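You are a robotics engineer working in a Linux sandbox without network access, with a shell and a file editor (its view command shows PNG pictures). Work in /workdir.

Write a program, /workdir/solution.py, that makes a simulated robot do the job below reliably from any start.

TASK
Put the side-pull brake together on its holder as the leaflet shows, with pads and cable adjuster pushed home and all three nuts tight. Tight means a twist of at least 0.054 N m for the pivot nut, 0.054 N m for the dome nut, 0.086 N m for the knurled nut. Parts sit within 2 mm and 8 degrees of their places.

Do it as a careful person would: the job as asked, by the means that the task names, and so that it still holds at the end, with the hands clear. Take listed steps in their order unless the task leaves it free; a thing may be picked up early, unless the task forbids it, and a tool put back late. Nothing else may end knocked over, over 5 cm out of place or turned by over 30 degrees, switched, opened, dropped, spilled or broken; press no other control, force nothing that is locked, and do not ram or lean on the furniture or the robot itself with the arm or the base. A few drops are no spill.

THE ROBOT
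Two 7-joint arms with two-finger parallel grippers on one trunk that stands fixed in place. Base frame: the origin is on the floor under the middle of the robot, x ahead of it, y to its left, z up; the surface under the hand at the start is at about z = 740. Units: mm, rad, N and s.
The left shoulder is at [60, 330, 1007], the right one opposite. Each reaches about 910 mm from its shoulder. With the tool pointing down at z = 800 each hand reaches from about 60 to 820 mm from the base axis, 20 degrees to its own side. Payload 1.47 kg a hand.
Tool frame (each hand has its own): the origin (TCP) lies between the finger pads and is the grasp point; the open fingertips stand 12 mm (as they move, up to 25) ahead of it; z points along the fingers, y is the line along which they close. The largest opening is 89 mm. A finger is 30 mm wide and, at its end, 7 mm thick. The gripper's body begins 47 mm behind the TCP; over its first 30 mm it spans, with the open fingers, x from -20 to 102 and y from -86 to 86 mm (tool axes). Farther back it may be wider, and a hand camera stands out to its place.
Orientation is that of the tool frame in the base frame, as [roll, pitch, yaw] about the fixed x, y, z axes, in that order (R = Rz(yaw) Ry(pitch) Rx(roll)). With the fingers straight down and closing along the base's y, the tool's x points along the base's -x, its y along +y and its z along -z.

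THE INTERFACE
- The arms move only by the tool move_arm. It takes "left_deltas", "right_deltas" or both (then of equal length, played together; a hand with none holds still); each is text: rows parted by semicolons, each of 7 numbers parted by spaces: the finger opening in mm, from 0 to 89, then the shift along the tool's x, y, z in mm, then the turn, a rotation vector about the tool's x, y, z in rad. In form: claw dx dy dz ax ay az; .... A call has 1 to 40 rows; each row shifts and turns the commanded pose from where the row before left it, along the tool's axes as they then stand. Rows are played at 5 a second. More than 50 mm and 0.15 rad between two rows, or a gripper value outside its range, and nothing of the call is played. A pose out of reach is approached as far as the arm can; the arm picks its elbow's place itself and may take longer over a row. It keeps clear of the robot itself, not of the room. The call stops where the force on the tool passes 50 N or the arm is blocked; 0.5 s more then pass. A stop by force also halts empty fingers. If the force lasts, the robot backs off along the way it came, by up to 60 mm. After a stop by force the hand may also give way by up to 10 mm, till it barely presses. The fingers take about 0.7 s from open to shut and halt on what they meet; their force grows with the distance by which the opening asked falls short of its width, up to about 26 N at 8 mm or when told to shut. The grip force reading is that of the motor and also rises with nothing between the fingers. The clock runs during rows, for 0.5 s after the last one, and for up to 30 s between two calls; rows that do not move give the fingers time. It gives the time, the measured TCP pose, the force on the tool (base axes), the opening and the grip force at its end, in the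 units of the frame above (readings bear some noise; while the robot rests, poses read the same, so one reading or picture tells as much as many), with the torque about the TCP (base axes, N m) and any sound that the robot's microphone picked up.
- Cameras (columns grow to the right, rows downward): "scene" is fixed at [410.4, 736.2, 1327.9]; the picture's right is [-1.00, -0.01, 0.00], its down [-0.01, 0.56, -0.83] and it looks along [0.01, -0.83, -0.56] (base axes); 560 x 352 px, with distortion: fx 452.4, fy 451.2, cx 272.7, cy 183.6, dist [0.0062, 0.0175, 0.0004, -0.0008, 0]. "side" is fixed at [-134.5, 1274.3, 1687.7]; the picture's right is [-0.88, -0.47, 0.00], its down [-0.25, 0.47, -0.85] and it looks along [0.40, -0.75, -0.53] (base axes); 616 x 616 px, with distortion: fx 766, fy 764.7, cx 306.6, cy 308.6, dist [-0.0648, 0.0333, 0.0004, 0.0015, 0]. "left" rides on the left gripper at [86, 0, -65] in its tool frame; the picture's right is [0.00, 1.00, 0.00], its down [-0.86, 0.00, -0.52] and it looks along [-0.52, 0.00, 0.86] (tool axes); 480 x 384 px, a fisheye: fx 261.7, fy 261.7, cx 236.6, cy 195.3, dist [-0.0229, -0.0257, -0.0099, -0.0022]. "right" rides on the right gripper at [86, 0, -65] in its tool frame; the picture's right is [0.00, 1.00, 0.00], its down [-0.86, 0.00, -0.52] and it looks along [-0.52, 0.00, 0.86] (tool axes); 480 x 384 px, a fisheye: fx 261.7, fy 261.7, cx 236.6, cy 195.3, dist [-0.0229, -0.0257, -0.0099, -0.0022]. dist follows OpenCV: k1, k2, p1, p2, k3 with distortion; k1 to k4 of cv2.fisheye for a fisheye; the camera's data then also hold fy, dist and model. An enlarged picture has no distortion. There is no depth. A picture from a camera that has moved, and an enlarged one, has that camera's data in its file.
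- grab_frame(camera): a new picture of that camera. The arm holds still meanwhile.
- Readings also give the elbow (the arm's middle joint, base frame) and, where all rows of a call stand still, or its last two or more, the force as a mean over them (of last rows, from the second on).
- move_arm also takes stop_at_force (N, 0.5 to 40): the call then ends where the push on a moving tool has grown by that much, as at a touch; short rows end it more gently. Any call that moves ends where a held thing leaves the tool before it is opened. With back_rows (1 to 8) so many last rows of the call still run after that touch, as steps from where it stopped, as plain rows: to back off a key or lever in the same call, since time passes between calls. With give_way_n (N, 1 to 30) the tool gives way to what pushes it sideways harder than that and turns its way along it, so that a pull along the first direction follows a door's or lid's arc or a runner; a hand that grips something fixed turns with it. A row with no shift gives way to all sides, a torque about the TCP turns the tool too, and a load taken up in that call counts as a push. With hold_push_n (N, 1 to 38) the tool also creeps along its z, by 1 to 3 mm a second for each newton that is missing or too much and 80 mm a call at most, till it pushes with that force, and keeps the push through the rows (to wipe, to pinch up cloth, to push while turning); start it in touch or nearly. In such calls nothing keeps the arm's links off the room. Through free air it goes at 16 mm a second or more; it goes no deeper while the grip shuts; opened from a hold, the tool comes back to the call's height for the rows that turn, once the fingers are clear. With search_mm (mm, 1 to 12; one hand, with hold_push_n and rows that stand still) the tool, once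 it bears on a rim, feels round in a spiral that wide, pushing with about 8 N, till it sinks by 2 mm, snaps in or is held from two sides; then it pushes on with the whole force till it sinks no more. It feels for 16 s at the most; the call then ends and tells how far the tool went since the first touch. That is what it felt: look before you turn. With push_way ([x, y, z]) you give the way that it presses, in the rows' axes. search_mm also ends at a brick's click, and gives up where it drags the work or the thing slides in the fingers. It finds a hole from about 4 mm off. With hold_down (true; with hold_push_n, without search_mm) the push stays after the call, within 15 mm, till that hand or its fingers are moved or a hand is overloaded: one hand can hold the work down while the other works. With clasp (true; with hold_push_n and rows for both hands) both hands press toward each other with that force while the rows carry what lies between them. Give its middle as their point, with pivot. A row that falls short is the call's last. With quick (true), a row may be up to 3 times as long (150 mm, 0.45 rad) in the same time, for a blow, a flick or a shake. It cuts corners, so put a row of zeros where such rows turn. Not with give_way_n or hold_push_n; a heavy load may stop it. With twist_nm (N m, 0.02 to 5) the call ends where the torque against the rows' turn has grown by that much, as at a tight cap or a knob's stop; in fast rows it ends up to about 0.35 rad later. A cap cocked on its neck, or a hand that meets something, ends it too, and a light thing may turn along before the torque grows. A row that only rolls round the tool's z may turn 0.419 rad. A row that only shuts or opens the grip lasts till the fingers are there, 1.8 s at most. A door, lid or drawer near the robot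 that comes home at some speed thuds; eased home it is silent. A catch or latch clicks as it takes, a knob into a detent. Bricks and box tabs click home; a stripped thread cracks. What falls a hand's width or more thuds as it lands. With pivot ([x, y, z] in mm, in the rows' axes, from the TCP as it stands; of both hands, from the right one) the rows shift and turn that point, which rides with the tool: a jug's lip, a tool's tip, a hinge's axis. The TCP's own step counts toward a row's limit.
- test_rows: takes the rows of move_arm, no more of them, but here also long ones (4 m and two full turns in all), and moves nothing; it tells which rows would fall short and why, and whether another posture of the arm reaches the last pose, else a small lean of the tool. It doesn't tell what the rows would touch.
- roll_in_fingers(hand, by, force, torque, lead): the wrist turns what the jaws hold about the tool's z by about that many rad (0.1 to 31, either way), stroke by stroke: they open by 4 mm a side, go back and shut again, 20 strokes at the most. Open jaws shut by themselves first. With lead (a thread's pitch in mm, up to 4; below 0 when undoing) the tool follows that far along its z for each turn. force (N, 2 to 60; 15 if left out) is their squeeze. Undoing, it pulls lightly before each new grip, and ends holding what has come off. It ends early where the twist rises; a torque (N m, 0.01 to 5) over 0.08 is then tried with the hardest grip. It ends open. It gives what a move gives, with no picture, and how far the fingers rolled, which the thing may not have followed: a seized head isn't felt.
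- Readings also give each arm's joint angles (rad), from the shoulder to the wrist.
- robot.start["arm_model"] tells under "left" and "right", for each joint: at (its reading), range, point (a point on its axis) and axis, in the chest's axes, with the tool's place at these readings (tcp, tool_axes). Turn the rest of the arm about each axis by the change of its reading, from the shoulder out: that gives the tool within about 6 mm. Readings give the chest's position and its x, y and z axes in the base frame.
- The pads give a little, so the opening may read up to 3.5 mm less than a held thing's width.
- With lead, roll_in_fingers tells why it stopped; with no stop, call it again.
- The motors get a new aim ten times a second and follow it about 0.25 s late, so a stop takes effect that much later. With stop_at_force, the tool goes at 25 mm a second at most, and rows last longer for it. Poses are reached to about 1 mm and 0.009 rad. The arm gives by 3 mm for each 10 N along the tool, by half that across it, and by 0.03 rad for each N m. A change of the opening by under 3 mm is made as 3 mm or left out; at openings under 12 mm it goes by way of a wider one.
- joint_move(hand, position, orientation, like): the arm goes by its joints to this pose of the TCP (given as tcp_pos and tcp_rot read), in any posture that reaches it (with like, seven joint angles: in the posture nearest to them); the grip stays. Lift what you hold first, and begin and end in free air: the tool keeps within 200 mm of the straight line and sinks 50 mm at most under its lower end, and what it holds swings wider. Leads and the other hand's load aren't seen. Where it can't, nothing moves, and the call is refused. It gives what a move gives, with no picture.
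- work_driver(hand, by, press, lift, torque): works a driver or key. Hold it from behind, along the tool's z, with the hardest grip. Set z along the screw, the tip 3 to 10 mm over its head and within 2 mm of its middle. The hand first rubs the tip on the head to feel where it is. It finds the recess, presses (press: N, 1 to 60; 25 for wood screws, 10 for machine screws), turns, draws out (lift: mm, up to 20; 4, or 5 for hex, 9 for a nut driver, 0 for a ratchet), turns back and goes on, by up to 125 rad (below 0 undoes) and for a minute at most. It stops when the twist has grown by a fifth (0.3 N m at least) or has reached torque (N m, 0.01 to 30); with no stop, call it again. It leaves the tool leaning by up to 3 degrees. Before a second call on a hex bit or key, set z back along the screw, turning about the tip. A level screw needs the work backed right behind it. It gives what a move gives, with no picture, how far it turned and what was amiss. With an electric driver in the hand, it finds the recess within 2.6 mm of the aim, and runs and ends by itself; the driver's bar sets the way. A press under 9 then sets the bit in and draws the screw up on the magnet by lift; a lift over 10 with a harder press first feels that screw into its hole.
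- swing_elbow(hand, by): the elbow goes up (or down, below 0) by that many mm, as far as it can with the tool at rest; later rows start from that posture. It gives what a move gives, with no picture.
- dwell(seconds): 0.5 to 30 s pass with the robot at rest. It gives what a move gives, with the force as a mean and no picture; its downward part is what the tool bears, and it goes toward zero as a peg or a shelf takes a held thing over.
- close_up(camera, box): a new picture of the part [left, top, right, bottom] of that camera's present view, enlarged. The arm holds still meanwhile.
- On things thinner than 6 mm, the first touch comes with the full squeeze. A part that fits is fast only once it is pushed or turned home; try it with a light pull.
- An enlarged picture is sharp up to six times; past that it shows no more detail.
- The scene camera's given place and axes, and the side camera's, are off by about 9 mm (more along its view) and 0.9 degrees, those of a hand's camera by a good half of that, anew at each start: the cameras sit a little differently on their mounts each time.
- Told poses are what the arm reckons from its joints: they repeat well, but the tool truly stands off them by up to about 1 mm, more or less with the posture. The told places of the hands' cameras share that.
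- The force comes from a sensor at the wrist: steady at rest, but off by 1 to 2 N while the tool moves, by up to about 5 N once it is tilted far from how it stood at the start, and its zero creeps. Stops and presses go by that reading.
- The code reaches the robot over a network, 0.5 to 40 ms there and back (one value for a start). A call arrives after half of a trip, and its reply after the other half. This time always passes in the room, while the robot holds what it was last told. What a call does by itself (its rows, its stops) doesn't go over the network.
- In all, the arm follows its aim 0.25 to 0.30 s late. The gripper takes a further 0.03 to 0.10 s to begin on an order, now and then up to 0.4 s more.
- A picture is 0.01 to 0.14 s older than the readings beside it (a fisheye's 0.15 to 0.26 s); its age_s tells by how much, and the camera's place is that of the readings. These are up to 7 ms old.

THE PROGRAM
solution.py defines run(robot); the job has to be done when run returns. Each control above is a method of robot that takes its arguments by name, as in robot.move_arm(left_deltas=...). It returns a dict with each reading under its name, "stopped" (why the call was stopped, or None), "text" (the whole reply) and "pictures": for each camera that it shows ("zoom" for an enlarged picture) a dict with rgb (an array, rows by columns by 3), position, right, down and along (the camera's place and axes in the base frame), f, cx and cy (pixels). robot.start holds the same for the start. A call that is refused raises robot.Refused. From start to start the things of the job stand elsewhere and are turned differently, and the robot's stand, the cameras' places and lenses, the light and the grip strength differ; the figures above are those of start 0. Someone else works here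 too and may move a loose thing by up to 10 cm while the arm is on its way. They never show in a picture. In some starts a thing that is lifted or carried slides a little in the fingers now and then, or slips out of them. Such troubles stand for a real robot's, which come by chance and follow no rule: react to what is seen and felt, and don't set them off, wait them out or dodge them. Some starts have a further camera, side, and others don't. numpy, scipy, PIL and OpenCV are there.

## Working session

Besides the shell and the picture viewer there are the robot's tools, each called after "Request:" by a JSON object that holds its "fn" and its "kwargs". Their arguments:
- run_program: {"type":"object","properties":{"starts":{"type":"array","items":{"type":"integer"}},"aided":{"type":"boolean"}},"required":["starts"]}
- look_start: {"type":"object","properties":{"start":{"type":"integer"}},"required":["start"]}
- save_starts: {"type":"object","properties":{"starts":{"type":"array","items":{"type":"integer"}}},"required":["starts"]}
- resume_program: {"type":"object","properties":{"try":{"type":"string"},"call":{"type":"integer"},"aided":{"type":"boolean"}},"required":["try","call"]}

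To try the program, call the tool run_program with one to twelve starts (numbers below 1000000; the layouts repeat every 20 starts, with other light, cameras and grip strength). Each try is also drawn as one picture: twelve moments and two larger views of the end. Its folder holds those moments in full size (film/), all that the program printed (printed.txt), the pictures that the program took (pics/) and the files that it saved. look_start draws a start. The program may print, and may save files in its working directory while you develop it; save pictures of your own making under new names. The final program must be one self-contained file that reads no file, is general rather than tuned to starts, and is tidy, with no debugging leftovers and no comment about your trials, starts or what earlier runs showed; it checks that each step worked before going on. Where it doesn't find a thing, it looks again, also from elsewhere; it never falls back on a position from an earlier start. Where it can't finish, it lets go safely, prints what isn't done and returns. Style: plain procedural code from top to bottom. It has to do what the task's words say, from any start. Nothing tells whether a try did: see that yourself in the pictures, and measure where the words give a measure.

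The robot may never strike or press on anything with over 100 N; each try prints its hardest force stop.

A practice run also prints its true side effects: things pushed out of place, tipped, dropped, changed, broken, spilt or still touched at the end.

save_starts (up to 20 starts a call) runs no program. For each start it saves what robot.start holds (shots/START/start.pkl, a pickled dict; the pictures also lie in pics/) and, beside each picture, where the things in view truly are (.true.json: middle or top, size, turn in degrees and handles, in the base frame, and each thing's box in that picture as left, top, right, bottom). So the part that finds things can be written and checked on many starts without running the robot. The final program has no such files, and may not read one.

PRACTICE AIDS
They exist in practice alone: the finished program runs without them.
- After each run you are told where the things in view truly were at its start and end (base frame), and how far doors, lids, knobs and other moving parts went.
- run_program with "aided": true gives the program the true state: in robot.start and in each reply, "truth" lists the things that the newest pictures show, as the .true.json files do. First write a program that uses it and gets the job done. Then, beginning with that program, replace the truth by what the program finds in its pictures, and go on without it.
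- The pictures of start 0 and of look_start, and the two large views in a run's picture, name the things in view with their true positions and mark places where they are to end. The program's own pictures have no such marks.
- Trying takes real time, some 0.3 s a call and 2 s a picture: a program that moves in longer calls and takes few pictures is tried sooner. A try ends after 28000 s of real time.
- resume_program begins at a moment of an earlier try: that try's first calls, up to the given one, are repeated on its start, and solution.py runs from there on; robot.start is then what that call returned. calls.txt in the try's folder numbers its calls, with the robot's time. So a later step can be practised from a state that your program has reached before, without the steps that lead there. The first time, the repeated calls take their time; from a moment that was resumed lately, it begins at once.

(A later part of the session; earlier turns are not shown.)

```bash
cd /workdir && cat src/d_motion.py
```

```text
# ---------------------------------------------------------------- moving

class Trouble(Exception):
    """A step did not go as planned; it is looked at again and retried."""


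world = SimpleNamespace(robot=None, reply=None, hands=[], holder=None, leaflet=None, parts=[], busy=None)
HOVER = 32.0
STIFFNESS = np.array([6.7, 6.7, 2.5])  # N/mm, with the tool pointing down


def note(*words):
    print(*words)


def new_hand(name):
    side = 1 if name == "left" else -1
    hand = SimpleNamespace(name=name, side=side, lens=np.eye(4), mount=LENS, bias=np.eye(4), site=None,
                           opening=89.0, cargo=None, held=None, source=None, board=None,
                           fisheye=world.reply["pictures"][name])
    hand.aim = tool(hand)
    return hand


def read(hand, what):
    return world.reply[f"{hand.name}_{what}"]


def told_tool(hand):
    return frame(read(hand, "tcp_pos"), Rotation.from_euler("xyz", read(hand, "tcp_rot")).as_matrix())


def tool(hand):
    """Where the tool is, in the same reckoning as the hand's camera."""
    T = told_tool(hand)
    return frame(T[:3, 3] + hand.bias[:3, 3], hand.bias[:3, :3] @ T[:3, :3])


def width(hand):
    return read(hand, "gripper_width")


def force(hand):
    return np.array(read(hand, "ft_force"))


def stance(position, yaw, way=-Z):
    """A tool frame: turned by yaw from the pose with the camera toward the robot, then leaned to point along way."""
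    return shift(*position) @ swing(-Z, way) @ turn(Z, yaw) @ DOWN


def yaw_of(hand, T):
    """The yaw of a tool frame, counted within the range that this hand's wrist can go through."""
    yaw = heading(-(swing(T[:3, 2], -Z) @ T)[:3, 0])
    return hand.side * (2.5 + wrap(hand.side * yaw - 2.5))


def line(hand, start, goal, step, swivel):
    """Frames from start to goal, at most step mm and swivel rad apart."""
    yaws = yaw_of(hand, start), yaw_of(hand, goal)
    lean = np.arccos(np.clip(start[:3, 2] @ goal[:3, 2], -1, 1))
    least = max(np.linalg.norm((goal - start)[:3, 3]) / step, (abs(yaws[1] - yaws[0]) + lean) / swivel)
    for n in count(int(np.ceil(least - 1e-4))):
        frames = [stance(start[:3, 3] + s * (goal - start)[:3, 3], yaws[0] + s * (yaws[1] - yaws[0]),
                         start[:3, 2] + s * (goal - start)[:3, 2]) for s in np.arange(1, n + 1) / n]
        if all(np.linalg.norm(rotvec(inv(a) @ b)) < swivel + 0.004 for a, b in zip([start] + frames, frames)):
            return frames


def as_rows(hand, frames, openings):
    """The rows that lead through frames, and the commanded pose after each."""
    rows, aims, aim = [], [], hand.aim
    for T, opening in zip(frames, openings):
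        step = inv(aim) @ T
        row = np.r_[step[:3, 3].round(1), rotvec(step).round(3)]
        aim = aim @ nudge(row)
        rows.append(" ".join(f"{v:.3f}" for v in (opening, *row)))
        aims.append(aim)
    return rows, aims


def path(hand, goals, step, swivel):
    frames = [hand.aim]
    for goal in goals:
        frames += line(hand, frames[-1], goal, step, swivel)
    return frames[1:]


def reachable(hand, goals):
    frames = path(hand, goals, 400, 0.8) or [hand.aim]
    rows, _ = as_rows(hand, frames, [hand.opening] * len(frames))
    try:
        reply = world.robot.test_rows(**{f"{hand.name}_deltas": ";".join(rows)})
    except world.robot.Refused:
        return False
    return "every row is in reach" in reply["text"]


def play(hand, frames, openings=None, **options):
    """Plays frames; returns why the arm stopped early, or None."""
    openings = openings or [hand.opening] * len(frames)
    for first in range(0, len(frames), 40):
        rows, aims = as_rows(hand, frames[first:first + 40], openings[first:first + 40])
        start = hand.aim
        try:
            world.reply = world.robot.move_arm(**{f"{hand.name}_deltas": ";".join(rows)}, **options)
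        except world.robot.Refused as refusal:
            raise Trouble(f"a move was refused: {refusal}")
        stopped, now = world.reply["stopped"], tool(hand)
        hand.aim = aims[-1]
        miss, load = now[:3, 3] - hand.aim[:3, 3], np.linalg.norm(force(hand))
        if stopped and "stop_at_force" in options and np.abs(rotvec(inv(start) @ hand.aim)).max() < 0.02:
            way = unit(hand.aim[:3, 3] - start[:3, 3])
            hand.aim = shift(*way * (miss @ way)) @ hand.aim
        elif stopped:
            hand.aim = now
        elif np.linalg.norm(miss) + 130 * np.linalg.norm(rotvec(inv(now) @ hand.aim)) > 9 + load:
            hand.aim = now
            return "the arm fell short"
        elif load < 2.5 and len(set(rows)) > 1:
            hand.aim = hand.aim @ nudge(0.3 * np.r_[(inv(hand.aim) @ now)[:3, 3], rotvec(inv(hand.aim) @ now)])
        if stopped:
            return stopped
    return None


def move(hand, *goals, step=40.0):
    """Goes through goals in free air and comes to rest."""
    frames = path(hand, goals, step, 0.14)
    stopped = play(hand, frames + frames[-1:] * 2)
    if stopped:
        raise Trouble(stopped)


def set_fingers(hand, opening):
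    hand.opening = float(np.clip(opening, 0, 89))
    play(hand, [hand.aim] * 2)


def raised(T, dz):
    return shift(z=dz) @ T


def clear_of_leaflet(hand, T):
    points = apply(inv(hand.site) @ T, OPEN_HAND)
    return (points[:, 2] > leaflet_at(points, 12)).all()


def route(hand, start, goal):
    """Goals that lead from start up, over everything on the table and down to goal."""
    for level in hand.site[2, 3] + np.array([140, 220, 300]):
        ends = [raised(T, max(level - T[2, 3], 0)) for T in (start, goal)]
        if all(clear_of_leaflet(hand, T) for T in line(hand, *ends, 40, 0.3)):
            break
    return ends + [goal]


def parking(hand):
    return stance((330, hand.side * 470, 1000), hand.side)


def park(hand):
    """Takes a hand up and off to its own side."""
    move(hand, raised(hand.aim, max(940 - hand.aim[2, 3], 0)), parking(hand))


def unwind(hand):
    """Parks an arm whose wrist is wound the other way round in the posture that leaves it free to turn."""
    if read(hand, "joint angles")[6] < 0:
        return
    goal = parking(hand)
    try:
        world.reply = world.robot.joint_move(
            hand=hand.name, position=goal[:3, 3].tolist(), like=[0.1, -0.6, -0.5, 2.4, -0.3, 1.35, -2.2],
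            orientation=Rotation.from_matrix(goal[:3, :3]).as_euler("xyz").tolist())
    except world.robot.Refused as refusal:
        raise Trouble(f"the {hand.name} wrist cannot be unwound: {refusal}")
    hand.aim = tool(hand)
    note("unwound", hand.name, read(hand, "joint angles"), snd())


def take_turn(hand):
    """Gives the room over the board to one hand."""
    if world.busy not in (None, hand):
        park(world.busy)
    world.busy = hand
```

```bash
cd /workdir && cat src/h_work.py
```

```text
# ---------------------------------------------------------------- taking and setting down

def approach(hand, goal, step, limit):
    """Goes straight to goal in short rows; returns whether something was touched on the way."""
    frames = path(hand, [goal], step, 0.02)
    stopped = play(hand, frames, stop_at_force=limit) if frames else None
    if stopped and "as much as was asked" not in stopped:
        raise Trouble(stopped)
    play(hand, [hand.aim] * 2)
    return bool(stopped)


def check_grip(plan, part):
    """Makes sure, after giving the fingers time, that they stand as far apart as the part is wide."""
    least = min(plan.gap - 3.5, 8) if part.kind in ARMS else plan.gap - 3.5
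    for _ in range(2):
        if least < width(plan.hand) < plan.gap + 3:
            return
        set_fingers(plan.hand, 0)
    raise Trouble(f"the {part.name} is not in the fingers")


def grasp(plan, part):
    """Closes the fingers on a part after a last look at it from just above."""
    hand, model, pose = plan.hand, part.model, plan.pose
    goals = route(hand, hand.aim, hand.site @ pose @ plan.grip @ shift(z=-HOVER))
    move(hand, goals[0])
    hand.opening = plan.opening
    move(hand, *goals[1:])
    part.pose, part.last = None, centre(model, pose)
    view = look(hand, apply(hand.site, part.last), model["radius"] + 12)
    spread = (2, 2, 1, 0.02, 0.02, 0.03) if part.kind in ARMS else (2, 2, 1e-3, 1e-5, 1e-5, 0.04)
    if not on_its_way(part, pose):
        pose, score = judge(hand, part, pose, [view], spread, (22, 15, 10, 6, 4, 3))
        note("hover", part.name, round(score, 2), (centre(model, pose) - part.last).round(1), view["n"])
        if score < 0.38:
            raise Trouble(f"the {part.name} is not where it was")
    goal = hand.site @ pose @ plan.grip
    flat = part.kind in WASHERS and abs(apply(pose @ plan.grip, (0, 0, tip(plan.gap)))[2] - floor_at(part.last)) < 0.6
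    move(hand, goal @ shift(z=-20))
    if not approach(hand, goal @ shift(z=-5), 3, 5):
        approach(hand, goal @ shift(z=2 * flat), 1, 3)
    miss = inv(goal) @ tool(hand)
    note("reached", flat, miss[:3, 3].round(2), force(hand))
    if miss[2, 3] < -2:
        raise Trouble(f"the fingers could not get round the {part.name}")
    if flat:
        miss[2, 3] = 0
        play(hand, [hand.aim @ shift(z=0.8)] * 2)
    set_fingers(hand, 0)
    note("closed", width(hand), plan.gap, read(hand, "grasp_force"), force(hand))
    check_grip(plan, part)
    hand.cargo, hand.held, hand.source = part, inv(plan.grip @ shift(miss[0, 3], 0, miss[2, 3])), pose


def lift(plan, part):
    hand, zero = plan.hand, force(plan.hand)
    move(hand, raised(hand.aim, 5), step=2.5)
    if (force(hand) - zero)[2] < -8:
        hand.held = None
        raise Trouble(f"the {part.name} does not come loose")
    move(hand, raised(hand.aim, 30), step=10)
    check_grip(plan, part)


def let_go(hand):
    hand.held = None
    set_fingers(hand, width(hand) + 6)
    move(hand, hand.aim @ shift(z=-12), step=4)
    move(hand, hand.aim @ shift(z=-33), step=17)


def put_down(hand, part, pose):
    """Sets the held part down at a pose on the site, by touch."""
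    goal = hand.site @ pose @ inv(hand.held)
    move(hand, *route(hand, hand.aim, raised(goal, 14)))
    touched = approach(hand, raised(goal, -1.5), 1.2, 3)
    note("put down", touched, (tool(hand) - goal)[:3, 3].round(1), force(hand))
    part.last = centre(part.model, pose)
    let_go(hand)


def take(part):
    """Grips a part so that it can be fitted; one that lies on its side or is hemmed in is first set down anew."""
    choices = [(fitting_plans, 40), (turning_plans, 40), (shifting_plans, 40)]
    for attempt in range(4):
        if part.pose is None:
            locate(part)
        if on_its_way(part, part.pose):
            planners = choices[:1]
        else:
            planners = choices if attempt else [(fitting_plans, 14), (turning_plans, 20), (shifting_plans, 15)] + choices
        if not (plan := next(filter(None, (choose(part, *planner) for planner in planners)), None)):
            part.pose, part.last = None, centre(part.model, part.pose)
            break
        grasp(plan, part)
        if plan.fits:
            return plan
        lift(plan, part)
        put_down(plan.hand, part, plan.goal)
    raise Trouble(f"the {part.name} cannot be gripped as it lies")


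# ---------------------------------------------------------------- fitting

def carry_along(thing, pose):
    """Notes a new pose for a thing and for all that is fitted to it."""
    for part in world.parts:
        if part.fitted and part.carrier is thing:
            carry_along(part, pose @ inv(thing.pose) @ part.pose)
    thing.pose = pose


def sight_held(hand, part, view):
    """Measures how a part sits in the fingers, and searches more widely if it has slid."""
    pivot = Z * (tip(width(hand)) - 3)

    def held(q):
        return shift(*pivot) @ nudge(q) @ shift(*-pivot) @ hand.held

    def attempt(start, spread):
        return fit(lambda q: [(view, part.model, inv(hand.mount) @ held(q), own_fingers(hand, view))], start, spread,
                   (16, 11, 7, 5, 3, 3), 4)

    q, quality = attempt(np.zeros(6), (1.5, 1, 1.5, 0.05, 0.05, 0.04) if part.kind in ARMS
                         else (1.5, 1, 1e-3, 0.01, 0.05, 0.04))
    note("held", part.name, q[:3].round(2), np.degrees(q[3:]).round(1), round(quality, 2), view["n"])
    if quality < (0.56 if part.kind in ARMS else 0.5):
        starts = [*product((-8, -4, 4, 8), [0], (0, -0.2, 0.2)), *product([0], (0, 4), np.linspace(-0.45, 0.45, 7))]
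        tries = [attempt((x, 0, z, 0, pitch, 0), (2, 1, 2, 0.05, 0.12, 0.05)) for x, z, pitch in starts]
        q, quality = max(tries + [(q, quality + 0.08)], key=lambda t: t[1])
        note("  wider", q[:3].round(2), np.degrees(q[3:]).round(1), round(quality, 2))
    hand.held = held(q)


def sight_holder(hand, view, hiding=()):
    """Measures where the holder stands and how the arms are swung; returns the site's frame as the view has it."""
    things = [world.holder] + [p for p in world.parts if p.fitted]
    arms = [p for p in things if p.kind in ARMS]
    C, H, hiding = site_in(hand, view), world.holder.pose, own_fingers(hand, view) + list(hiding)

    def swung(p, r):
        """The change of a thing's pose, in the holder's frame."""
        for k, arm in enumerate(arms):
            if p is arm or p.carrier is arm:
                return shift(*r[6 + 3 * k:8 + 3 * k]) @ turn(Z, r[8 + 3 * k])
        return np.eye(4)

    def sights(r):
        frames = [C @ H @ nudge(r) @ swung(p, r) @ inv(H) @ p.pose for p in things]
        return [(view, p.model, T, hiding + [(o.model, U) for o, U in zip(things, frames) if o is not p])
                for p, T in zip(things, frames)]

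    spread = np.r_[2, 2, 0.4, 0.002, 0.002, 0.01, [0.2, 0.2, 0.015] * len(arms)]
    r, quality = fit(sights, 0 * spread, spread, (18, 12, 8, 5, 3, 3))
    if quality < 0.3:
        note("holder lost", round(quality, 2), view["n"])
        raise Trouble("the holder is not where it was")
    for arm in arms:
        carry_along(arm, H @ swung(arm, r) @ inv(H) @ arm.pose)
    carry_along(world.holder, H @ shift(*r[:2]) @ turn(Z, r[5]))
    note("holder", r[:3].round(2), round(quality, 2), "at", world.holder.pose[:2, 3].round(1), np.degrees(heading(world.holder.pose[:, 0])).round(1), "arms", [(np.degrees(heading((inv(world.holder.pose) @ a.pose)[:, 0])).round(1), (inv(world.holder.pose) @ a.pose)[:2, 3].round(1)) for a in arms])
    return hand.site @ H @ nudge(r) @ inv(world.holder.pose)


def advance(hand, way, goal, step, limit):
    """Goes along way as far as goal or till something is felt; returns what is left."""
    approach(hand, shift(*way * (way @ (goal - hand.aim)[:3, 3])) @ hand.aim, step, limit)
    note("advance", round(way @ (goal - tool(hand))[:3, 3], 2), force(hand))
    return way @ (goal - tool(hand))[:3, 3]


def feel_on(hand, way, goal, zero):
    """Feels round for the pin or the slot and pushes on along way once it is found; returns what is left to goal."""
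    play(hand, [hand.aim], hold_push_n=3 if hand.cargo.kind in ARMS else 5, search_mm=3,
         push_way=(way @ hand.aim[:3, :3]).round(3).tolist())
    hand.aim = shift(*(zero - force(hand)) / STIFFNESS) @ tool(hand)
    note("feel", round(way @ (goal - tool(hand))[:3, 3], 2), (force(hand) - zero).round(1), snd())
    return way @ (goal - tool(hand))[:3, 3]


def slide_home(hand, way, seated, zero):
    """Slides a part that has entered on to its seat; returns what is left."""
    left = way @ (seated - tool(hand))[:3, 3]
    if left > 5:
        advance(hand, way, shift(*-way * 3) @ seated, 2, 6)
    if left > 0.5 and (left := advance(hand, way, seated, 0.8, 3)) > 2.5:
        left = feel_on(hand, way, seated, zero)
    return left


def has_swivelled(hand, part):
    """Whether a held part has turned in the fingers since it was last measured."""
    before = hand.held
    sight_held(hand, part, look(hand, (tool(hand) @ before)[:3, 3], 70))
    return np.linalg.norm(rotvec(inv(before) @ hand.held)) > 0.12


def guide_in(plan, part):
    """Brings a held part onto its seat, or a nut onto the start of its thread.

    Returns the tool's frame once the part is seated, and the force reading in free air.
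    """
    hand, back = plan.hand, part.back
    rest, site = inv(part.carrier.pose) @ plan.goal, hand.site
    outside = part.travel - back @ (rest - part.seat)[:3, 3]
    depth = min(FREE_ENTRY.get(part.kind, 6.5), outside)

    def tool_at(out):
        return site @ part.carrier.pose @ shift(*back * (outside + out)) @ rest @ inv(hand.held)

    move(hand, *route(hand, hand.aim, raised(tool_at(9), 2)))
    for _ in range(3):
        check_grip(plan, part)
        mouth = (tool_at(0) @ hand.held)[:3, 3]
        view = look(hand, mouth + Z * (6 if part.kind == "pad" else -6), 70 if part.kind in ARMS else 45)
        sight_held(hand, part, view)
        if lean_of(tool_at(0)) > 15:
            raise Trouble(f"the {part.name} has turned in the fingers")
        site = sight_holder(hand, view, [(part.model, inv(hand.mount) @ hand.held)])
        way = -(site @ part.carrier.pose)[:3, :3] @ back
        move(hand, aim_off(part) @ tool_at(3.5), step=5)
        zero, goal, seated, above = force(hand), tool_at(-depth - 0.5), tool_at(-outside), tool_at(8)
        note("above", (inv(tool_at(0)) @ tool(hand))[:3, 3].round(2))
        left, slipped = advance(hand, way, goal, 0.8, 3), False
        if left > 2 or part.kind == "dome":
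            left = feel_on(hand, way, goal, zero)
            slipped = part.kind in ARMS and has_swivelled(hand, part)
        note("entry", (inv(tool_at(0)) @ tool(hand))[:3, 3].round(2), force(hand))
        if left < 2 and not slipped and (left > -2 if part.kind in NUTS else slide_home(hand, way, seated, zero) < 5):
            return seated, zero
        advance(hand, -way, above, 2, 8)
    raise Trouble(f"the {part.name} does not go in")


def press_down(hand, newtons, zero):
    """Pushes down with a force while evening out side forces, and eases off again."""
    trail = [hand.aim]
    for _ in range(14):
        push = force(hand) - zero
        if push[2] >= newtons:
            break
        deeper = min((newtons + 1.5 - push[2]) / STIFFNESS[2], 4 if push[2] > 2 else 2)
        play(hand, [shift(*0.7 * push[:2] / STIFFNESS[:2], -deeper) @ hand.aim] * 2)
        note("  press", (force(hand) - zero).round(1), (inv(hand.site) @ tool(hand))[:3, 3].round(1), snd())
        trail.append(hand.aim)
    play(hand, trail[-1:] * 2 + trail[::-1] + trail[:1])


def push_pad(hand, top):
    """Pushes a pad home with the shut fingertips; top is the middle of its upper end."""
    goal = stance(top + Z * tip(0), yaw_of(hand, hand.aim))
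    hand.opening = 0.0
    move(hand, raised(goal, 9))
    zero = force(hand)
    approach(hand, raised(goal, -4), 1, 3)
    note("top", (tool(hand) - goal)[:3, 3].round(1))
    if (tool(hand) - goal)[2, 3] > -2.5:
        press_down(hand, 30, zero)
    move(hand, raised(hand.aim, 12), step=6)
    hand.opening = 30.0
    move(hand, raised(hand.aim, 28))


def pinch(hand, grips, openings):
    """Lowers the open fingers in the handiest of some tool frames, and takes them through openings there."""
    goal = min(grips, key=lambda T: awkwardness(hand, T))
    hand.opening = openings[0]
    move(hand, *route(hand, hand.aim, raised(goal, 16)))
    if not approach(hand, goal, 1.5, 3):
        for opening in (*openings[1:], openings[0]):
            set_fingers(hand, opening)
            note("  pinch", opening, width(hand), (inv(goal) @ tool(hand))[:3, 3].round(1), force(hand))
    move(hand, raised(hand.aim, 30), step=10)


# ---------------------------------------------------------------- turning nuts

def twist(hand):
    return read(hand, "moment")[2]


def wrist_range(hand):
    """The least and the greatest yaw to which the hand can turn where it stands."""
    here, now = hand.aim[:3, 3], yaw_of(hand, hand.aim)
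    low, high = (next((yaw for yaw in np.linspace(far, now, 7) if reachable(hand, [stance(here, yaw + spare)])), now)
                 for far, spare in zip(sorted((0.1 * hand.side, 4.6 * hand.side)), (-0.2, 0.15)))
    note("range", round(low, 1), round(high, 1))
    if high - low < 1.4:
        raise Trouble("the wrist has no room to turn")
    return low, high


def past_adjuster(hand, low, high):
    """The widest part of a range of yaws in which the adjuster's shank stays between the fingers' corners."""
    middles = heading((hand.site @ world.holder.pose)[:, 0]) + np.pi * np.arange(-2, 3)
    return max(((max(low, m - 0.6), min(high, m + 0.6)) for m in middles), key=lambda s: round(s[1] - s[0], 1))


def stroke(hand, start, axis, yaw_end, drop, step, limit):
    """Turns the gripped nut clockwise about a point of its axis, following its thread by at most drop mm.

    Returns whether the turn was cut short.
    """
    span = yaw_of(hand, start) - yaw_end
    angles = [0, *np.arange(0.14, span - 0.02, step), span] if span > 0.02 else [0]
    frames = [shift(*axis - Z * min(a / (2 * np.pi), drop)) @ turn(Z, -a) @ shift(*-axis) @ start for a in angles]
    return bool(play(hand, frames, twist_nm=limit))


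def wrench(hand, yaw_end, enough, rest):
    """Turns on in small steps till two readings of the twist are enough or it dies away; returns the lesser."""
    at, yaw, twists = hand.aim[:3, 3], yaw_of(hand, hand.aim), [0, twist(hand) - rest]
    while len(twists) < (16 if max(twists) > 0.04 else 7) and sorted(twists)[-2] < enough:
        if twists[-1] < enough:
            yaw -= 0.05
        if yaw < yaw_end:
            break
        play(hand, [stance(at, yaw)] * 2)
        twists.append(twist(hand) - rest)
    note("  wrench", np.round(twists[1:], 2), round(enough, 3), width(hand))
    return sorted(twists)[-2]


def screw_down(plan, part, seated, zero):
    """Turns a nut that sits on its thread, stroke by stroke, till it is tight."""
    hand, wanted, knurled = plan.hand, TIGHT[part.kind], part.kind == "knurled"
    loose, period, margin = (plan.gap + 4, 0.05, 0.02) if knurled else (plan.gap + 6, np.pi / 3, 0.06)
    start, axis = hand.aim, np.r_[(seated @ hand.held)[:2, 3], hand.aim[2, 3]]
    whole, rests, turned = wrist_range(hand), [twist(hand)], 0.0
    hand.held, part.last = None, centre(part.model, seat_of(part))

    def above():
        return max(axis[2] - seated[2, 3] + 0.2, 0)

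    def yaws():
        return past_adjuster(hand, *whole) if knurled and above() < 4.8 else whole

    while turned < 2 * np.pi * (part.travel + 2):
        low, rest = yaws()[0], np.median(rests[-5:])
        pace = (0.4, 0.12) if knurled else (0.4, 0.1) if above() > 1.8 else (0.14, 0.06)
        cut_short = stroke(hand, start, axis, low, above(), *pace)
        note("stroke", cut_short, round(turned, 1), round(above(), 1), (force(hand) - zero).round(1), round(twist(hand) - rest, 2), width(hand), snd() and snd()[0][:70])
        if cut_short or twist(hand) - rest > 0.04:
            most = wrench(hand, low - 0.11, wanted + margin, rest)
            if most >= wanted + margin:
                note("TIGHT", part.name, round(most, 2), "turns", round((turned + yaw_of(hand, start) - yaw_of(hand, hand.aim)) / 6.283, 2), round(above(), 1))
                return
            margin *= 0.7 if most > wanted else 1
        yaw = yaw_of(hand, hand.aim)
        made = max(yaw_of(hand, start) - yaw, 0)
        turned += max(made, 0.5)
        axis[2] -= min(made / (2 * np.pi), above())
        back = np.floor((yaws()[1] - yaw) / period) * period
        frames = [stance(axis, yaw + s * back) for s in (*np.linspace(0, 1, int(abs(back) / 0.38) + 2)[1:], 1, 1, 1)]
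        play(hand, [hand.aim] + frames, [loose] * len(frames) + [0])
        check_grip(plan, part)
        rests.append(twist(hand))
        axis[:2] += 0.5 * ((force(hand) - zero) / STIFFNESS)[:2]
        start = stance(axis, yaw + back)
    raise Trouble(f"the {part.name} does not come tight")
```

```bash
cd /workdir && cat src/i_job.py src/e_look.py
```

```text
# ---------------------------------------------------------------- the job

def list_parts():
    """The parts in the leaflet's order: what carries each, its seat there, and how far it travels onto it."""
    parts = {"holder": world.holder}
    stack = PLATE_TOP + np.cumsum([0, 8, 6, 2, 6, 2, 6, 2, 5])
    for name, kind, carrier, seat, travel in (
            ("pivot spacer", "spacer", "holder", shift(z=stack[0]), BOLT_TOP - stack[0]),
            ("return spring", "spring", "holder", shift(z=stack[1]), BOLT_TOP - stack[1]),
            ("first brass washer", "brass", "holder", shift(z=stack[2]), BOLT_TOP - stack[2]),
            ("red arm", "red", "holder", shift(z=stack[3]) @ turn(Z, 0.012), BOLT_TOP - stack[3]),
            ("nylon washer", "nylon", "holder", shift(z=stack[4]), BOLT_TOP - stack[4]),
            ("silver arm", "silver", "holder", shift(z=stack[5]) @ turn(Z, -0.012), BOLT_TOP - stack[5]),
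            ("second brass washer", "brass", "holder", shift(z=stack[6]), BOLT_TOP - stack[6]),
            ("pivot nut", "nut", "holder", shift(z=stack[7]), BOLT_TOP - stack[7]),
            ("dome nut", "dome", "holder", shift(z=stack[8]), BOLT_TOP - stack[8]),
            ("red arm's pad", "pad", "red arm", shift(SHOE_X, 6.6 - SHOE_BACK, -14) @ turn(Z, -np.pi / 2), 32),
            ("silver arm's pad", "pad", "silver arm", shift(SHOE_X, SHOE_BACK - 6.6, -22) @ turn(Z, np.pi / 2), 32),
            ("cable adjuster", "adjuster", "silver arm", shift(*BARREL[:3, 3]), 17.8),
            ("cable washer", "steel", "red arm", shift(*STUD, 6), STUD_TOP - 6),
            ("knurled nut", "knurled", "red arm", shift(*STUD, 8), STUD_TOP - 8)):
        home = shift(*PEGS[name], PEG_TOP) if name in PEGS else CRADLE if kind == "adjuster" else None
        parts[name] = SimpleNamespace(name=name, kind=kind, model=MODELS[kind], carrier=parts[carrier], seat=seat,
                                      back=X if kind == "adjuster" else Z, travel=travel, home=home, pose=home,
                                      last=None, tried=[], fitted=False)
    return list(parts.values())[1:]


def is_seated(part):
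    if part.pose is None:
        return False
    aside, out = off_seat(part, part.pose[:3, 3])
    askew = np.linalg.norm(rotvec(inv(seat_of(part)) @ part.pose)) if part.kind in KEYED else 0
    return aside < 2.5 and -2.6 < out < (2.6 if part.kind in WASHERS else 1.5) and askew < 0.1


def aim_off(part):
    return np.eye(4)


def fit_part(part):
    """Takes a part, brings it to its seat, makes it fast there and looks whether it sits right."""
    plan = take(part)
    hand, entered = plan.hand, on_its_way(part, plan.pose)
    if entered:
        way, zero = -(hand.site @ part.carrier.pose)[:3, :3] @ part.back, force(hand)
        seated = shift(*way * off_seat(part, plan.pose[:3, 3])[1]) @ hand.aim
        if part.kind in KEYED or part.kind not in NUTS and slide_home(hand, way, seated, zero) > 5:
            entered = advance(hand, -way, shift(*-way * (part.travel + 2)) @ seated, 2, 8) > 5
    if not entered:
        lift(plan, part)
        seated, zero = guide_in(plan, part)
    if part.kind in NUTS:
        screw_down(plan, part, seated, zero)
    part.last, held = centre(part.model, seat_of(part)), hand.held
    let_go(hand)
    if part.kind == "pad":
        push_pad(hand, apply(seated @ held, 2 * part.model["middle"]))
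    elif part.kind == "adjuster":
        # Head and barrel are squeezed together, beside the shank, so that the loose holder takes no push.
        arm = look_over(hand)[0] @ part.carrier.pose
        pinch(hand, [arm @ grip_frame((36.5, 75.9, 2.8), yaw, 25, 4) for yaw in (90, 270)], (38, 0, 0))
    view = look(hand, apply(hand.site, part.last), part.model["radius"] + 20)
    score, part.pose = sight_fitted(hand, part, view, [0])
    if score < 0.55 or not is_seated(part):
        look_over(hand)
        part.pose = look_at_seat(hand, part)
    if not is_seated(part):
        raise Trouble(f"the {part.name} is not on its seat")


def add_part(part):
    """Sees to it that a part is fitted; one that only rests on its pin may have got there already."""
    if part.pose is None:
        locate(part)
    if part.kind in NUTS + PUSHED or not is_seated(part):
        fit_part(part)
    seat = seat_of(part)
    part.pose, part.fitted = seat @ turn(Z, heading((inv(seat) @ part.pose)[:, 0])), True
    note("DONE", part.name)


def look_over(hand):
    """Measures the holder and the arms from above, and finds the holder anew if it has been moved.

    Returns the site's frame as the view has it, and the view.
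    """
    for yaws in ((1.6, 0.8, 0), (0, 2.4, 3.1)):
        if view := go_look(hand, centre(HOLDER, world.holder.pose), 75, 200, yaws, 0.2):
            try:
                return sight_holder(hand, view), view
            except Trouble:
                found = inv(hand.site) @ find_site(hand)[0]
                carry_along(world.holder, shift(*found[:2, 3]) @ turn(Z, heading(found[:, 0])))
    raise Trouble("the holder was not found")


def finish():
    """Sees to it that the adjuster is still home and that the arms are swung in by the rim block."""
    arms = [p for p in world.parts if p.kind in ARMS]
    adjuster = next(p for p in world.parts if p.kind == "adjuster")
    for attempt in range(5):
        hand = world.busy
        site, view = look_over(hand)
        score, pose = sight_fitted(hand, adjuster, view, (0, 2, 4, 7))
        swings = [side * apply(inv(world.holder.pose) @ arm.pose, (SHOE_X, 0, 0))[1] for side, arm in zip((-1, 1), arms)]
        note("brake", np.round(swings, 2))
        if score < 0.42 or off_seat(adjuster, pose[:3, 3])[1] > 1.1:
            adjuster.pose, adjuster.fitted = pose if score > 0.42 else None, False
            insist(add_part, adjuster)
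        elif max(swings) > 0.9 + 0.15 * attempt:
            holder = site @ world.holder.pose
            pinch(hand, [holder @ grip_frame((SHOE_X, 0, 58), yaw, 47, 3) for yaw in (0, 180)], (60, 54, 49, 44))
        else:
            return
    raise Trouble("the adjuster or the arms do not stay in their places")


def get_clear():
    """After trouble: puts back what the hand still holds, unless it is caught, and takes the hand out of the way."""
    hand = world.busy
    if hand.held is not None:
        part, pose = hand.cargo, inv(hand.site) @ tool(hand) @ hand.held
        part.pose, part.last = None, centre(part.model, pose)
        if width(hand) > 4 and not on_its_way(part, pose):
            spot = free_spot(relief(part), part.last, part.model["radius"] + 22)
            put_down(hand, part, shift(*spot) @ grounded(part, pose) if on_its_way(part, hand.source) else hand.source)
    if hand.opening == 0:
        let_go(hand)
    elif hand.aim[2, 3] < 860:
        move(hand, hand.aim @ shift(z=-HOVER), step=10)


def insist(step, *subjects, tries=5):
    """Does a step; after trouble, gets clear and tries it again."""
    for left in reversed(range(tries)):
        try:
            return step(*subjects)
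        except Trouble as trouble:
            note("TROUBLE", trouble)
            for _ in range(3):
                try:
                    get_clear()
                    if step is add_part:
                        look_over(world.busy)
                    break
                except Trouble as again:
                    note("TROUBLE while getting clear", again)
            if not left:
                raise


def assemble():
    views = []
    for hand in world.hands:
        insist(unwind, hand, tries=2)
    for hand in world.hands:
        insist(calibrate, hand, tries=3)
        views += insist(survey, hand)
    find_leaflet(views)
    insist(search, views, world.parts)
    for part in world.parts:
        insist(add_part, part)
    insist(finish, tries=2)


def run(robot):
    world.robot, world.reply = robot, robot.start
    world.holder = SimpleNamespace(name="holder", kind="holder", model=HOLDER, carrier=None, pose=np.eye(4), fitted=True)
    world.parts = list_parts()
    world.hands = [new_hand("right"), new_hand("left")]
    world.busy = world.hands[1]
    try:
        assemble()
    except Trouble as trouble:
        print(f"Not finished: {trouble}. Not fitted:", ", ".join(p.name for p in world.parts if not p.fitted) or "none")
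    try:
        insist(park, world.busy, tries=3)
    except Trouble as trouble:
        print(f"The hand is not clear of the work: {trouble}.")


# ---------------------------------------------------------------- looking

def camera(hand):
    return tool(hand) @ hand.mount


def picture(hand, window):
    """An enlarged picture of a window of the hand's camera; also brings the tool's reading in line with it."""
    shot = world.robot.close_up(camera=hand.name, box=[float(v) for v in window])["pictures"]["zoom"]
    u, _, v = np.linalg.svd(np.c_[shot["right"], shot["down"], shot["along"]])
    view = {key: shot[key] for key in ("rgb", "f", "cx", "cy")}
    view.update(told=frame(shot["position"], u @ v), opening=width(hand))
    view["cam"] = view["told"] @ hand.lens
    view["tool"] = view["cam"] @ inv(hand.mount)
    before, told = tool(hand), told_tool(hand)
    hand.bias = frame(view["tool"][:3, 3] - told[:3, 3], view["tool"][:3, :3] @ told[:3, :3].T)
    hand.aim = tool(hand) @ inv(before) @ hand.aim
    return view


def look(hand, point, half):
    """An enlarged picture of about half mm to each side of a point."""
    lens = hand.fisheye
    at = apply(inv(camera(hand)), point)
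    angle = np.arctan2(np.hypot(at[0], at[1]), at[2])
    radius = lens["f"] * angle * (1 + lens["dist"][0] * angle ** 2 + lens["dist"][1] * angle ** 4)
    rows, columns = lens["rgb"].shape[:2]
    reach = float(np.clip(lens["f"] * half / np.linalg.norm(at), 36, rows / 2 - 20))
    u, v = np.clip(unit(at[:2]) * radius + (lens["cx"], lens["cy"]), reach, (columns - reach, rows - reach))
    return picture(hand, (u - reach, v - reach, u + reach, v + reach))


def own_fingers(hand, view):
    """The hand's fingers as covers for outline."""
    if "fingers" not in view:
        view["fingers"] = [finger_model(view["opening"]), knuckle_model(view["opening"])]
        for model in view["fingers"]:
            model["slack"] = -0.5
    return [(model, inv(hand.mount)) for model in view["fingers"]]


def vantage(hand, point, yaw, distance, lean=0.0, above=0.25):
    """The tool frame from which the camera sees point at this distance, a little clear of the fingers."""
    T = turn(Z, yaw) @ turn(Y, lean) @ DOWN
    return shift(*point - apply(T @ hand.mount, distance * unit((0, -above, 1)))) @ T


def go_look(hand, point, half, distance=220.0, yaws=(0, 0.8, 1.6, 2.4, 3.1), above=0.25):
    """Takes the open hand to the first vantage in reach and looks at a point of the site; None if there is none."""
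    take_turn(hand)
    point = apply(hand.site, point)
    for lean in (0.0, -0.25):
        for yaw in yaws:
            goals = route(hand, hand.aim, vantage(hand, point, hand.side * yaw, distance, lean, above))
            if clear_of_leaflet(hand, goals[-1]) and reachable(hand, goals):
                move(hand, goals[0])
                hand.opening = 89.0
                move(hand, *goals[1:])
                return look(hand, point, half)
    return None


def chroma(rgb):
    """Lightness, red over green and green over blue, as logarithms."""
    c = np.log(cv2.GaussianBlur(rgb.astype(np.float32), (0, 0), 1.0) + 12)
    return np.stack([c.mean(2), c[..., 0] - c[..., 1], c[..., 1] - c[..., 2]], -1)


def spot_holder(view, top):
    """The middle and the heading of the blue plate in a wide view, or None."""
    warmth, best = chroma(view["rgb"])[..., 1:].sum(2), None
    for level in np.arange(-0.7, 0.25, 0.1):
        blue = cv2.morphologyEx((warmth < level).astype(np.uint8), cv2.MORPH_OPEN, np.ones((3, 3)))
        for contour in cv2.findContours(blue, cv2.RETR_EXTERNAL, cv2.CHAIN_APPROX_NONE)[0]:
            points = on_level(view, contour[:, 0], top)[:, :2].astype(np.float32)
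            middle, size, angle = cv2.minAreaRect(points)
            filled = cv2.contourArea(points) / max(np.prod(size), 1)
            misfit = abs(min(size) - 126) + abs(max(size) - 138) + 100 * (1 - filled)
            if misfit < 65 and (best is None or misfit < best[0]):
                best = misfit, np.array(middle), np.radians(angle + (90 if size[0] > size[1] else 0))
    return best and best[1:]


def find_site(hand):
    """Roughly where the holder stands, looked for from above."""
    board_top = 740 + BOARD_THICK
    for x, y in ((400, 60), (320, 160), (480, 160), (400, -80)):
        move(hand, stance((x, hand.side * y, 1020), 0))
        seen = spot_holder(picture(hand, (60, 5, 415, 360)), board_top + PLATE_TOP)
        if seen is None:
            continue
        view = look(hand, (*seen[0], board_top + PLATE_TOP), 105)
        tries = []
        for angle in seen[1] + np.arange(4) * np.pi / 2:
            S = shift(*seen[0], board_top) @ turn(Z, angle) @ shift(14, -6)
            q, quality = fit(lambda q: [(view, HOLDER, inv(view["cam"]) @ S @ nudge(q), own_fingers(hand, view))],
                             np.zeros(6), (8, 8, 8, 0.01, 0.01, 0.05), (40, 30, 20, 14, 9, 6, 4, 3))
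            tries.append((quality, S @ shift(*q[:3]) @ turn(Z, q[5])))
        quality, S = max(tries, key=lambda t: t[0])
        if quality > 0.55:
            return S, view
    raise Trouble("the holder was not found")


def calibrate(hand):
    """Finds how the camera really sits on the hand, from the holder seen all round and from the fingers."""
    take_turn(hand)
    S, first = find_site(hand)
    middle = apply(S, (-14, 6, 25))
    holder_views, finger_views = [first], []
    for yaw, distance, opening in ((0, 210, 89), (1.5, 260, 60), (3.0, 210, 30)):
        goal = vantage(hand, middle, hand.side * yaw, distance)
        if reachable(hand, [goal]):
            hand.opening = opening
            move(hand, goal)
            holder_views.append(look(hand, middle, 90))
            finger_views.append(look(hand, apply(tool(hand), (0, 0, tip(opening))), 18 + opening / 2))
    if len(finger_views) < 2:
        raise Trouble("the holder could not be seen from all round")
    fingers = [(finger_model(v["opening"]), knuckle_model(v["opening"])) for v in finger_views]

    # The parameters: the camera's error (6), the site's (4), the fingers' (3) and that of each posture (3 each).
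    def holder_sights(q):
        site = S @ shift(*q[6:9]) @ turn(Z, q[9])
        return [(v, HOLDER, inv(shift(*error) @ v["told"] @ nudge(q[:6])) @ site, own_fingers(hand, v))
                for v, error in zip(holder_views, q[13:].reshape(-1, 3))]

    def finger_sights(q):
        T = inv(shift(*q[10:13]) @ LENS @ nudge(q[:6]))
        return [(v, f, T, [(k, T)]) for v, (f, k) in zip(finger_views, fingers)]

    spread = np.r_[8, 8, 8, 0.01, 0.01, 0.01, 10, 10, 10, 0.02, 1.5, 0.5, 1.5, np.full(3 * len(holder_views), 0.3)]
    q, _ = fit(holder_sights, 0 * spread, spread, (60, 45, 30, 20, 14, 9, 6), 8)
    # Turning about the upright leaves the camera's height on the hand open; only the fingers show it.
    higher = np.zeros(len(q))
    higher[:3], higher[8] = -LENS[2, :3], 1
    tries = [fit(lambda h: finger_sights(q + h * higher), [start], [4], (14, 9, 6), 8) for start in range(-32, 33, 4)]
    q = q + max(tries, key=lambda t: t[1])[0] * higher
    hand.mount = LENS @ nudge(q[:6])
    q, quality = fit(lambda q: holder_sights(q) + finger_sights(q), q, spread, (16, 11, 7, 5, 3, 3), 6)
    quality = min(quality, fit(finger_sights, q, 1e-3 * spread, (3,))[1])
    note("calibrated", hand.name, len(holder_views), (q[:13] * np.r_[1, 1, 1, 1e3, 1e3, 1e3, 1, 1, 1, 1e3, 1, 1, 1]).round(1), round(quality, 2), (S @ shift(*q[6:9]))[:3, 3].round(2))
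    if quality < 0.35:
        raise Trouble("the camera could not be calibrated")
    hand.lens, hand.mount = nudge(q[:6]), shift(*q[10:13]) @ LENS @ nudge(q[:6])
    hand.site = S @ shift(*q[6:9]) @ turn(Z, q[9])
    grid = np.mgrid[-170:91:10, -230:231:10, 0:1].reshape(3, -1).T
    grid = apply(hand.site, grid[np.abs(grid[:, :2] - (-14, 6)).max(1) > 85])
    samples = []
    for view in holder_views + [look(hand, middle, 130)]:
        uv = pixels(dict(view, cam=view["told"] @ hand.lens), grid).astype(int)
        uv = uv[((uv >= 0) & (uv < view["rgb"].shape[1::-1])).all(1)]
        samples.append(chroma(view["rgb"])[uv[:, 1], uv[:, 0]])
    hand.board = np.median(np.concatenate(samples), 0)
```

```bash
cd /workdir && sed -n 195,300p runs/036_start218/log.txt | cut -c1-260
```

```text
703 DONE pivot nut
703 REAL 2202 cpu 73
703 PLAN fitting_plans dome nut left 0.0 18 [ 0.   0.  25.4] yaws 3.14 3.14 leans [0. 0.] z 55.0 unreachable 0
710 hover dome nut 0.51 [-0.7 -1.2  0. ] 81
716 reached False [-0.16  0.12 -0.27] [-0.2 -0.4 -0.5]
718 closed 10.0 10 28.0 [-0.2 -0.3 -0.6]
723 held dome nut [-0.56  0.04 -0.  ] [0.  0.1 0. ] 0.45 82
723   wider [-1.15  0.03 -1.3 ] [  0.2 -25.    0.1] 0.59
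723 TROUBLE the dome nut has turned in the fingers
730 put down True [0.3 0.2 5.8] [-0.4  0.3  0.1]
741 holder [ 0.02 -0.23  0.34] 0.71 at [ 0.3 -1.1] -0.0 arms [(0.9, array([ 0.3, -0.4])), (-0.0, array([-0. , -0.1]))]
741 REAL 2268 cpu 74
745 examined left [-76. 169.   5.] [] 84
750 examined left [-76. 169.   5.] [('dome', 0.0)] 85
755 blobs grey [(0.62, array([-43., 168.]))]
757 examined left [-43. 168.   5.] [] 87
762 examined left [-43. 168.   5.] [('dome', 0.65)] 88
762   found dome nut [439.8 199.2 754.1] 86
762 no plan fitting_plans 0 0
762 PLAN turning_plans dome nut left 11.0 20 [ 0.  24.8  9.6] yaws 3.28 0.52 leans [41. 15.] z 8.0 unreachable 0
771 hover dome nut 0.53 [-0.6 -0.4  0. ] 89
777 reached False [-0.39  0.27 -0.46] [-1.2  0.2 -0.3]
778 closed 11.6 11.6 27.5 [-1.3  0.3 -0.3]
792 put down True [-0.2  0.2 -0.6] [-0.3 -0.2 -0.4]
800 examined left [-45. 191.   5.] [] 90
805 examined left [-45. 191.   5.] [('dome', 0.61)] 91
805   found dome nut [444.2 225.1 753.8] 89
805 no plan fitting_plans 0 0
805 PLAN turning_plans dome nut left 10.5 20 [ 0.  21.1 14. ] yaws 0.55 0.52 leans [59.  0.] z 2.9 unreachable 0
815 hover dome nut 0.51 [-0.6  0.1  0. ] 92
822 reached False [ 0.   -0.35 -0.79] [ 0.9 -2.   0. ]
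823 closed 11.6 11.6 28.1 [ 0.9 -1.9 -0.1]
834 put down True [ 0.2 -0.2 -0.2] [-0.2 -0.6  0.4]
841 examined left [-45. 194.   5.] [] 93
846 examined left [-45. 194.   5.] [('dome', 0.62)] 94
846   found dome nut [437.4 223.1 754.1] 0
846 PLAN fitting_plans dome nut left 0.4 18 [ 0.   0.  25.4] yaws 2.12 3.14 leans [0. 0.] z 55.0 unreachable 0
851 hover dome nut 0.56 [-0.5  0.1  0. ] 95
857 reached False [ 0.41 -0.14 -0.38] [-0.4 -1.6  1.6]
858 closed 10.0 10 28.2 [-0.2 -0.5 -0.2]
865 held dome nut [ 0.04 -0.   -0.  ] [ 0.  -0.1 -0. ] 0.47 96
865   wider [-0.58  0.04 -0.71] [  0.1 -15.9  -0.2] 0.59
865 TROUBLE the dome nut has turned in the fingers
873 put down True [-0.4 -0.1  4.7] [-0.6  0.1  0.4]
882 holder [-0.58  0.14  0.44] 0.72 at [-0.3 -1. ] -0.1 arms [(0.8, array([ 0.3, -0.5])), (-0.0, array([-0. , -0.1]))]
882 REAL 2573 cpu 84
886 examined left [-48. 192.   5.] [] 98
891 examined left [-48. 192.   5.] [('dome', 0.61)] 99
891   found dome nut [438.9 220.1 754.1] 0
891 PLAN fitting_plans dome nut left 0.4 18 [ 0.   0.  25.4] yaws 3.18 3.14 leans [0. 0.] z 55.0 unreachable 0
897 hover dome nut 0.5 [-1.   0.2  0. ] 100
903 reached False [ 0.2  -0.52 -0.3 ] [-0.2 -0.3 -0.2]
905 closed 10.0 10 27.6 [-0.4 -0.5  0. ]
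910 held dome nut [-0.29 -0.01 -0.  ] [-0.   0.   0.1] 0.45 101
910   wider [-0.35  0.08 -0.86] [-0.  -8.9 -0. ] 0.58
910 holder [-0.03  0.57  0.4 ] 0.51 at [-0.3 -0.4] 0.3 arms [(0.4, array([ 0.3, -0.5])), (-0.3, array([-0. , -0.1]))]
913 above [ 0.8  -0.09 -3.65]
916 advance 2.53 [-0.7  0.1  0.1]
922 feel 2.13 [-0.1  0.3 -0.5] ['the left tool went since the first touch: [0.1, 0.1, -0.4]', 'stopped in row 1 (left hand): it sank and bears again, or is held from two sides; the commanded pose is now the measured one']
922 entry [ 0.37  0.11 -0.89] [-0.6 -0.1 -0.4]
924 advance 0.57 [-0.4 -0.1 -0.5]
924 held dome nut [ 0.51 -0.02  0.  ] [-0.  -0.1  0.1] 0.58 102
924 holder [-0.06 -0.31  0.35] 0.55 at [-0.4 -0.7] 0.3 arms [(0.2, array([ 0.4, -0.4])), (-0.4, array([ 0. , -0.1]))]
926 above [ 0.63  0.04 -3.43]
928 advance 2.58 [-0.7 -0.1 -0.1]
934 feel 2.38 [-0.2 -0.1  0.2] ['the left tool went since the first touch: [0.2, -0.1, -0.1]', 'stopped in row 1 (left hand): it sank and bears again, or is held from two sides; the commanded pose is now the measured one']
934 entry [ 1.06 -0.15 -1.03] [-0.8  0.  -0.2]
936 advance 6.82 [-0.4 -0.3 -0.1]
936 held dome nut [ 0.07 -0.05 -0.  ] [-0.  -0.1  0.1] 0.59 103
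936 holder [-0.14 -0.18  0.22] 0.54 at [-0.5 -0.9] 0.3 arms [(0.0, array([ 0.4, -0.4])), (-0.3, array([-0. , -0.1]))]
938 above [ 0.91 -0.32 -2.8 ]
940 advance 2.01 [-0.6  0.1 -0.1]
945 feel 2.01 [-0.1 -0.1  0.2] ['the left tool went since the first touch: [-0.1, 1.0, 0.0]', 'stopped in row 1 (left hand): it sank and bears again, or is held from two sides; the commanded pose is now the measured one']
945 entry [ 0.98 -0.92 -0.66] [-0.5 -0.6  0.1]
947 advance -0.11 [-0.8  0.2 -0.3]
947 TROUBLE the dome nut does not go in
954 put down True [-0.3  0.3  3.4] [-0.5  0.   0.2]
965 holder [0.63 0.27 0.35] 0.72 at [ 0.1 -0.7] 0.0 arms [(0.7, array([ 0.4, -0.5])), (-0.1, array([-0. , -0.1]))]
965 REAL 2970 cpu 88
969 examined left [-47. 190.   5.] [] 105
974 examined left [-47. 190.   5.] [('dome', 0.61)] 106
974   found dome nut [437.1 221.5 754.1] 0
974 PLAN fitting_plans dome nut left 0.4 18 [ 0.   0.  25.4] yaws 1.08 3.14 leans [0. 0.] z 55.0 unreachable 0
980 hover dome nut 0.49 [ 0.2 -0.2  0. ] 107
986 reached False [-0.19  0.03 -0.3 ] [-0.7 -0.1  0. ]
987 closed 10.0 10 28.5 [-0.9 -0.2 -0.1]
995 held dome nut [ 0.01  0.02 -0.  ] [ 0.  -0.1 -0. ] 0.46 108
995   wider [-0.76  0.06 -0.72] [  0.1 -15.8  -0.1] 0.58
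995 TROUBLE the dome nut has turned in the fingers
1005 put down True [-0.3  0.1  4.2] [-0.7 -0.3  0.2]
1014 holder [0.15 0.03 0.76] 0.7 at [ 0.3 -0.6] -0.0 arms [(0.7, array([ 0.3, -0.5])), (-0.0, array([-0. , -0.1]))]
1014 REAL 3090 cpu 91
1018 examined left [-48. 190.   5.] [] 110
1023 examined left [-48. 190.   5.] [('dome', 0.63)] 111
1023   found dome nut [435.8 219.  754.1] 0
1023 PLAN fitting_plans dome nut left 0.8 18 [ 0.   0.  25.4] yaws 0.05 3.14 leans [0. 0.] z 55.0 unreachable 0
1030 hover dome nut 0.48 [ 0.3 -0.5  0. ] 112
1037 reached False [ 0.05  0.28 -0.43] [-0.6 -0.3 -0.2]
1038 closed 10.0 10 28.4 [-0.5 -0.4 -0.2]
1047 held dome nut [-0.13 -0.08 -0.  ] [-0.   0.   0.1] 0.49 113
1047   wider [-0.73  0.01 -0.78] [ -0.  -16.3  -0.1] 0.57
1047 TROUBLE the dome nut has turned in the fingers
1058 put down True [ 0.3 -0.6  4.8] [-0.2 -0.5 -0.1]
1069 holder [-0.03 -0.27  0.83] 0.69 at [ 0.2 -0.9] -0.1 arms [(0.7, array([ 0.3, -0.6])), (-0.0, array([-0. , -0.1]))]
1073 REAL 3235 cpu 93
```

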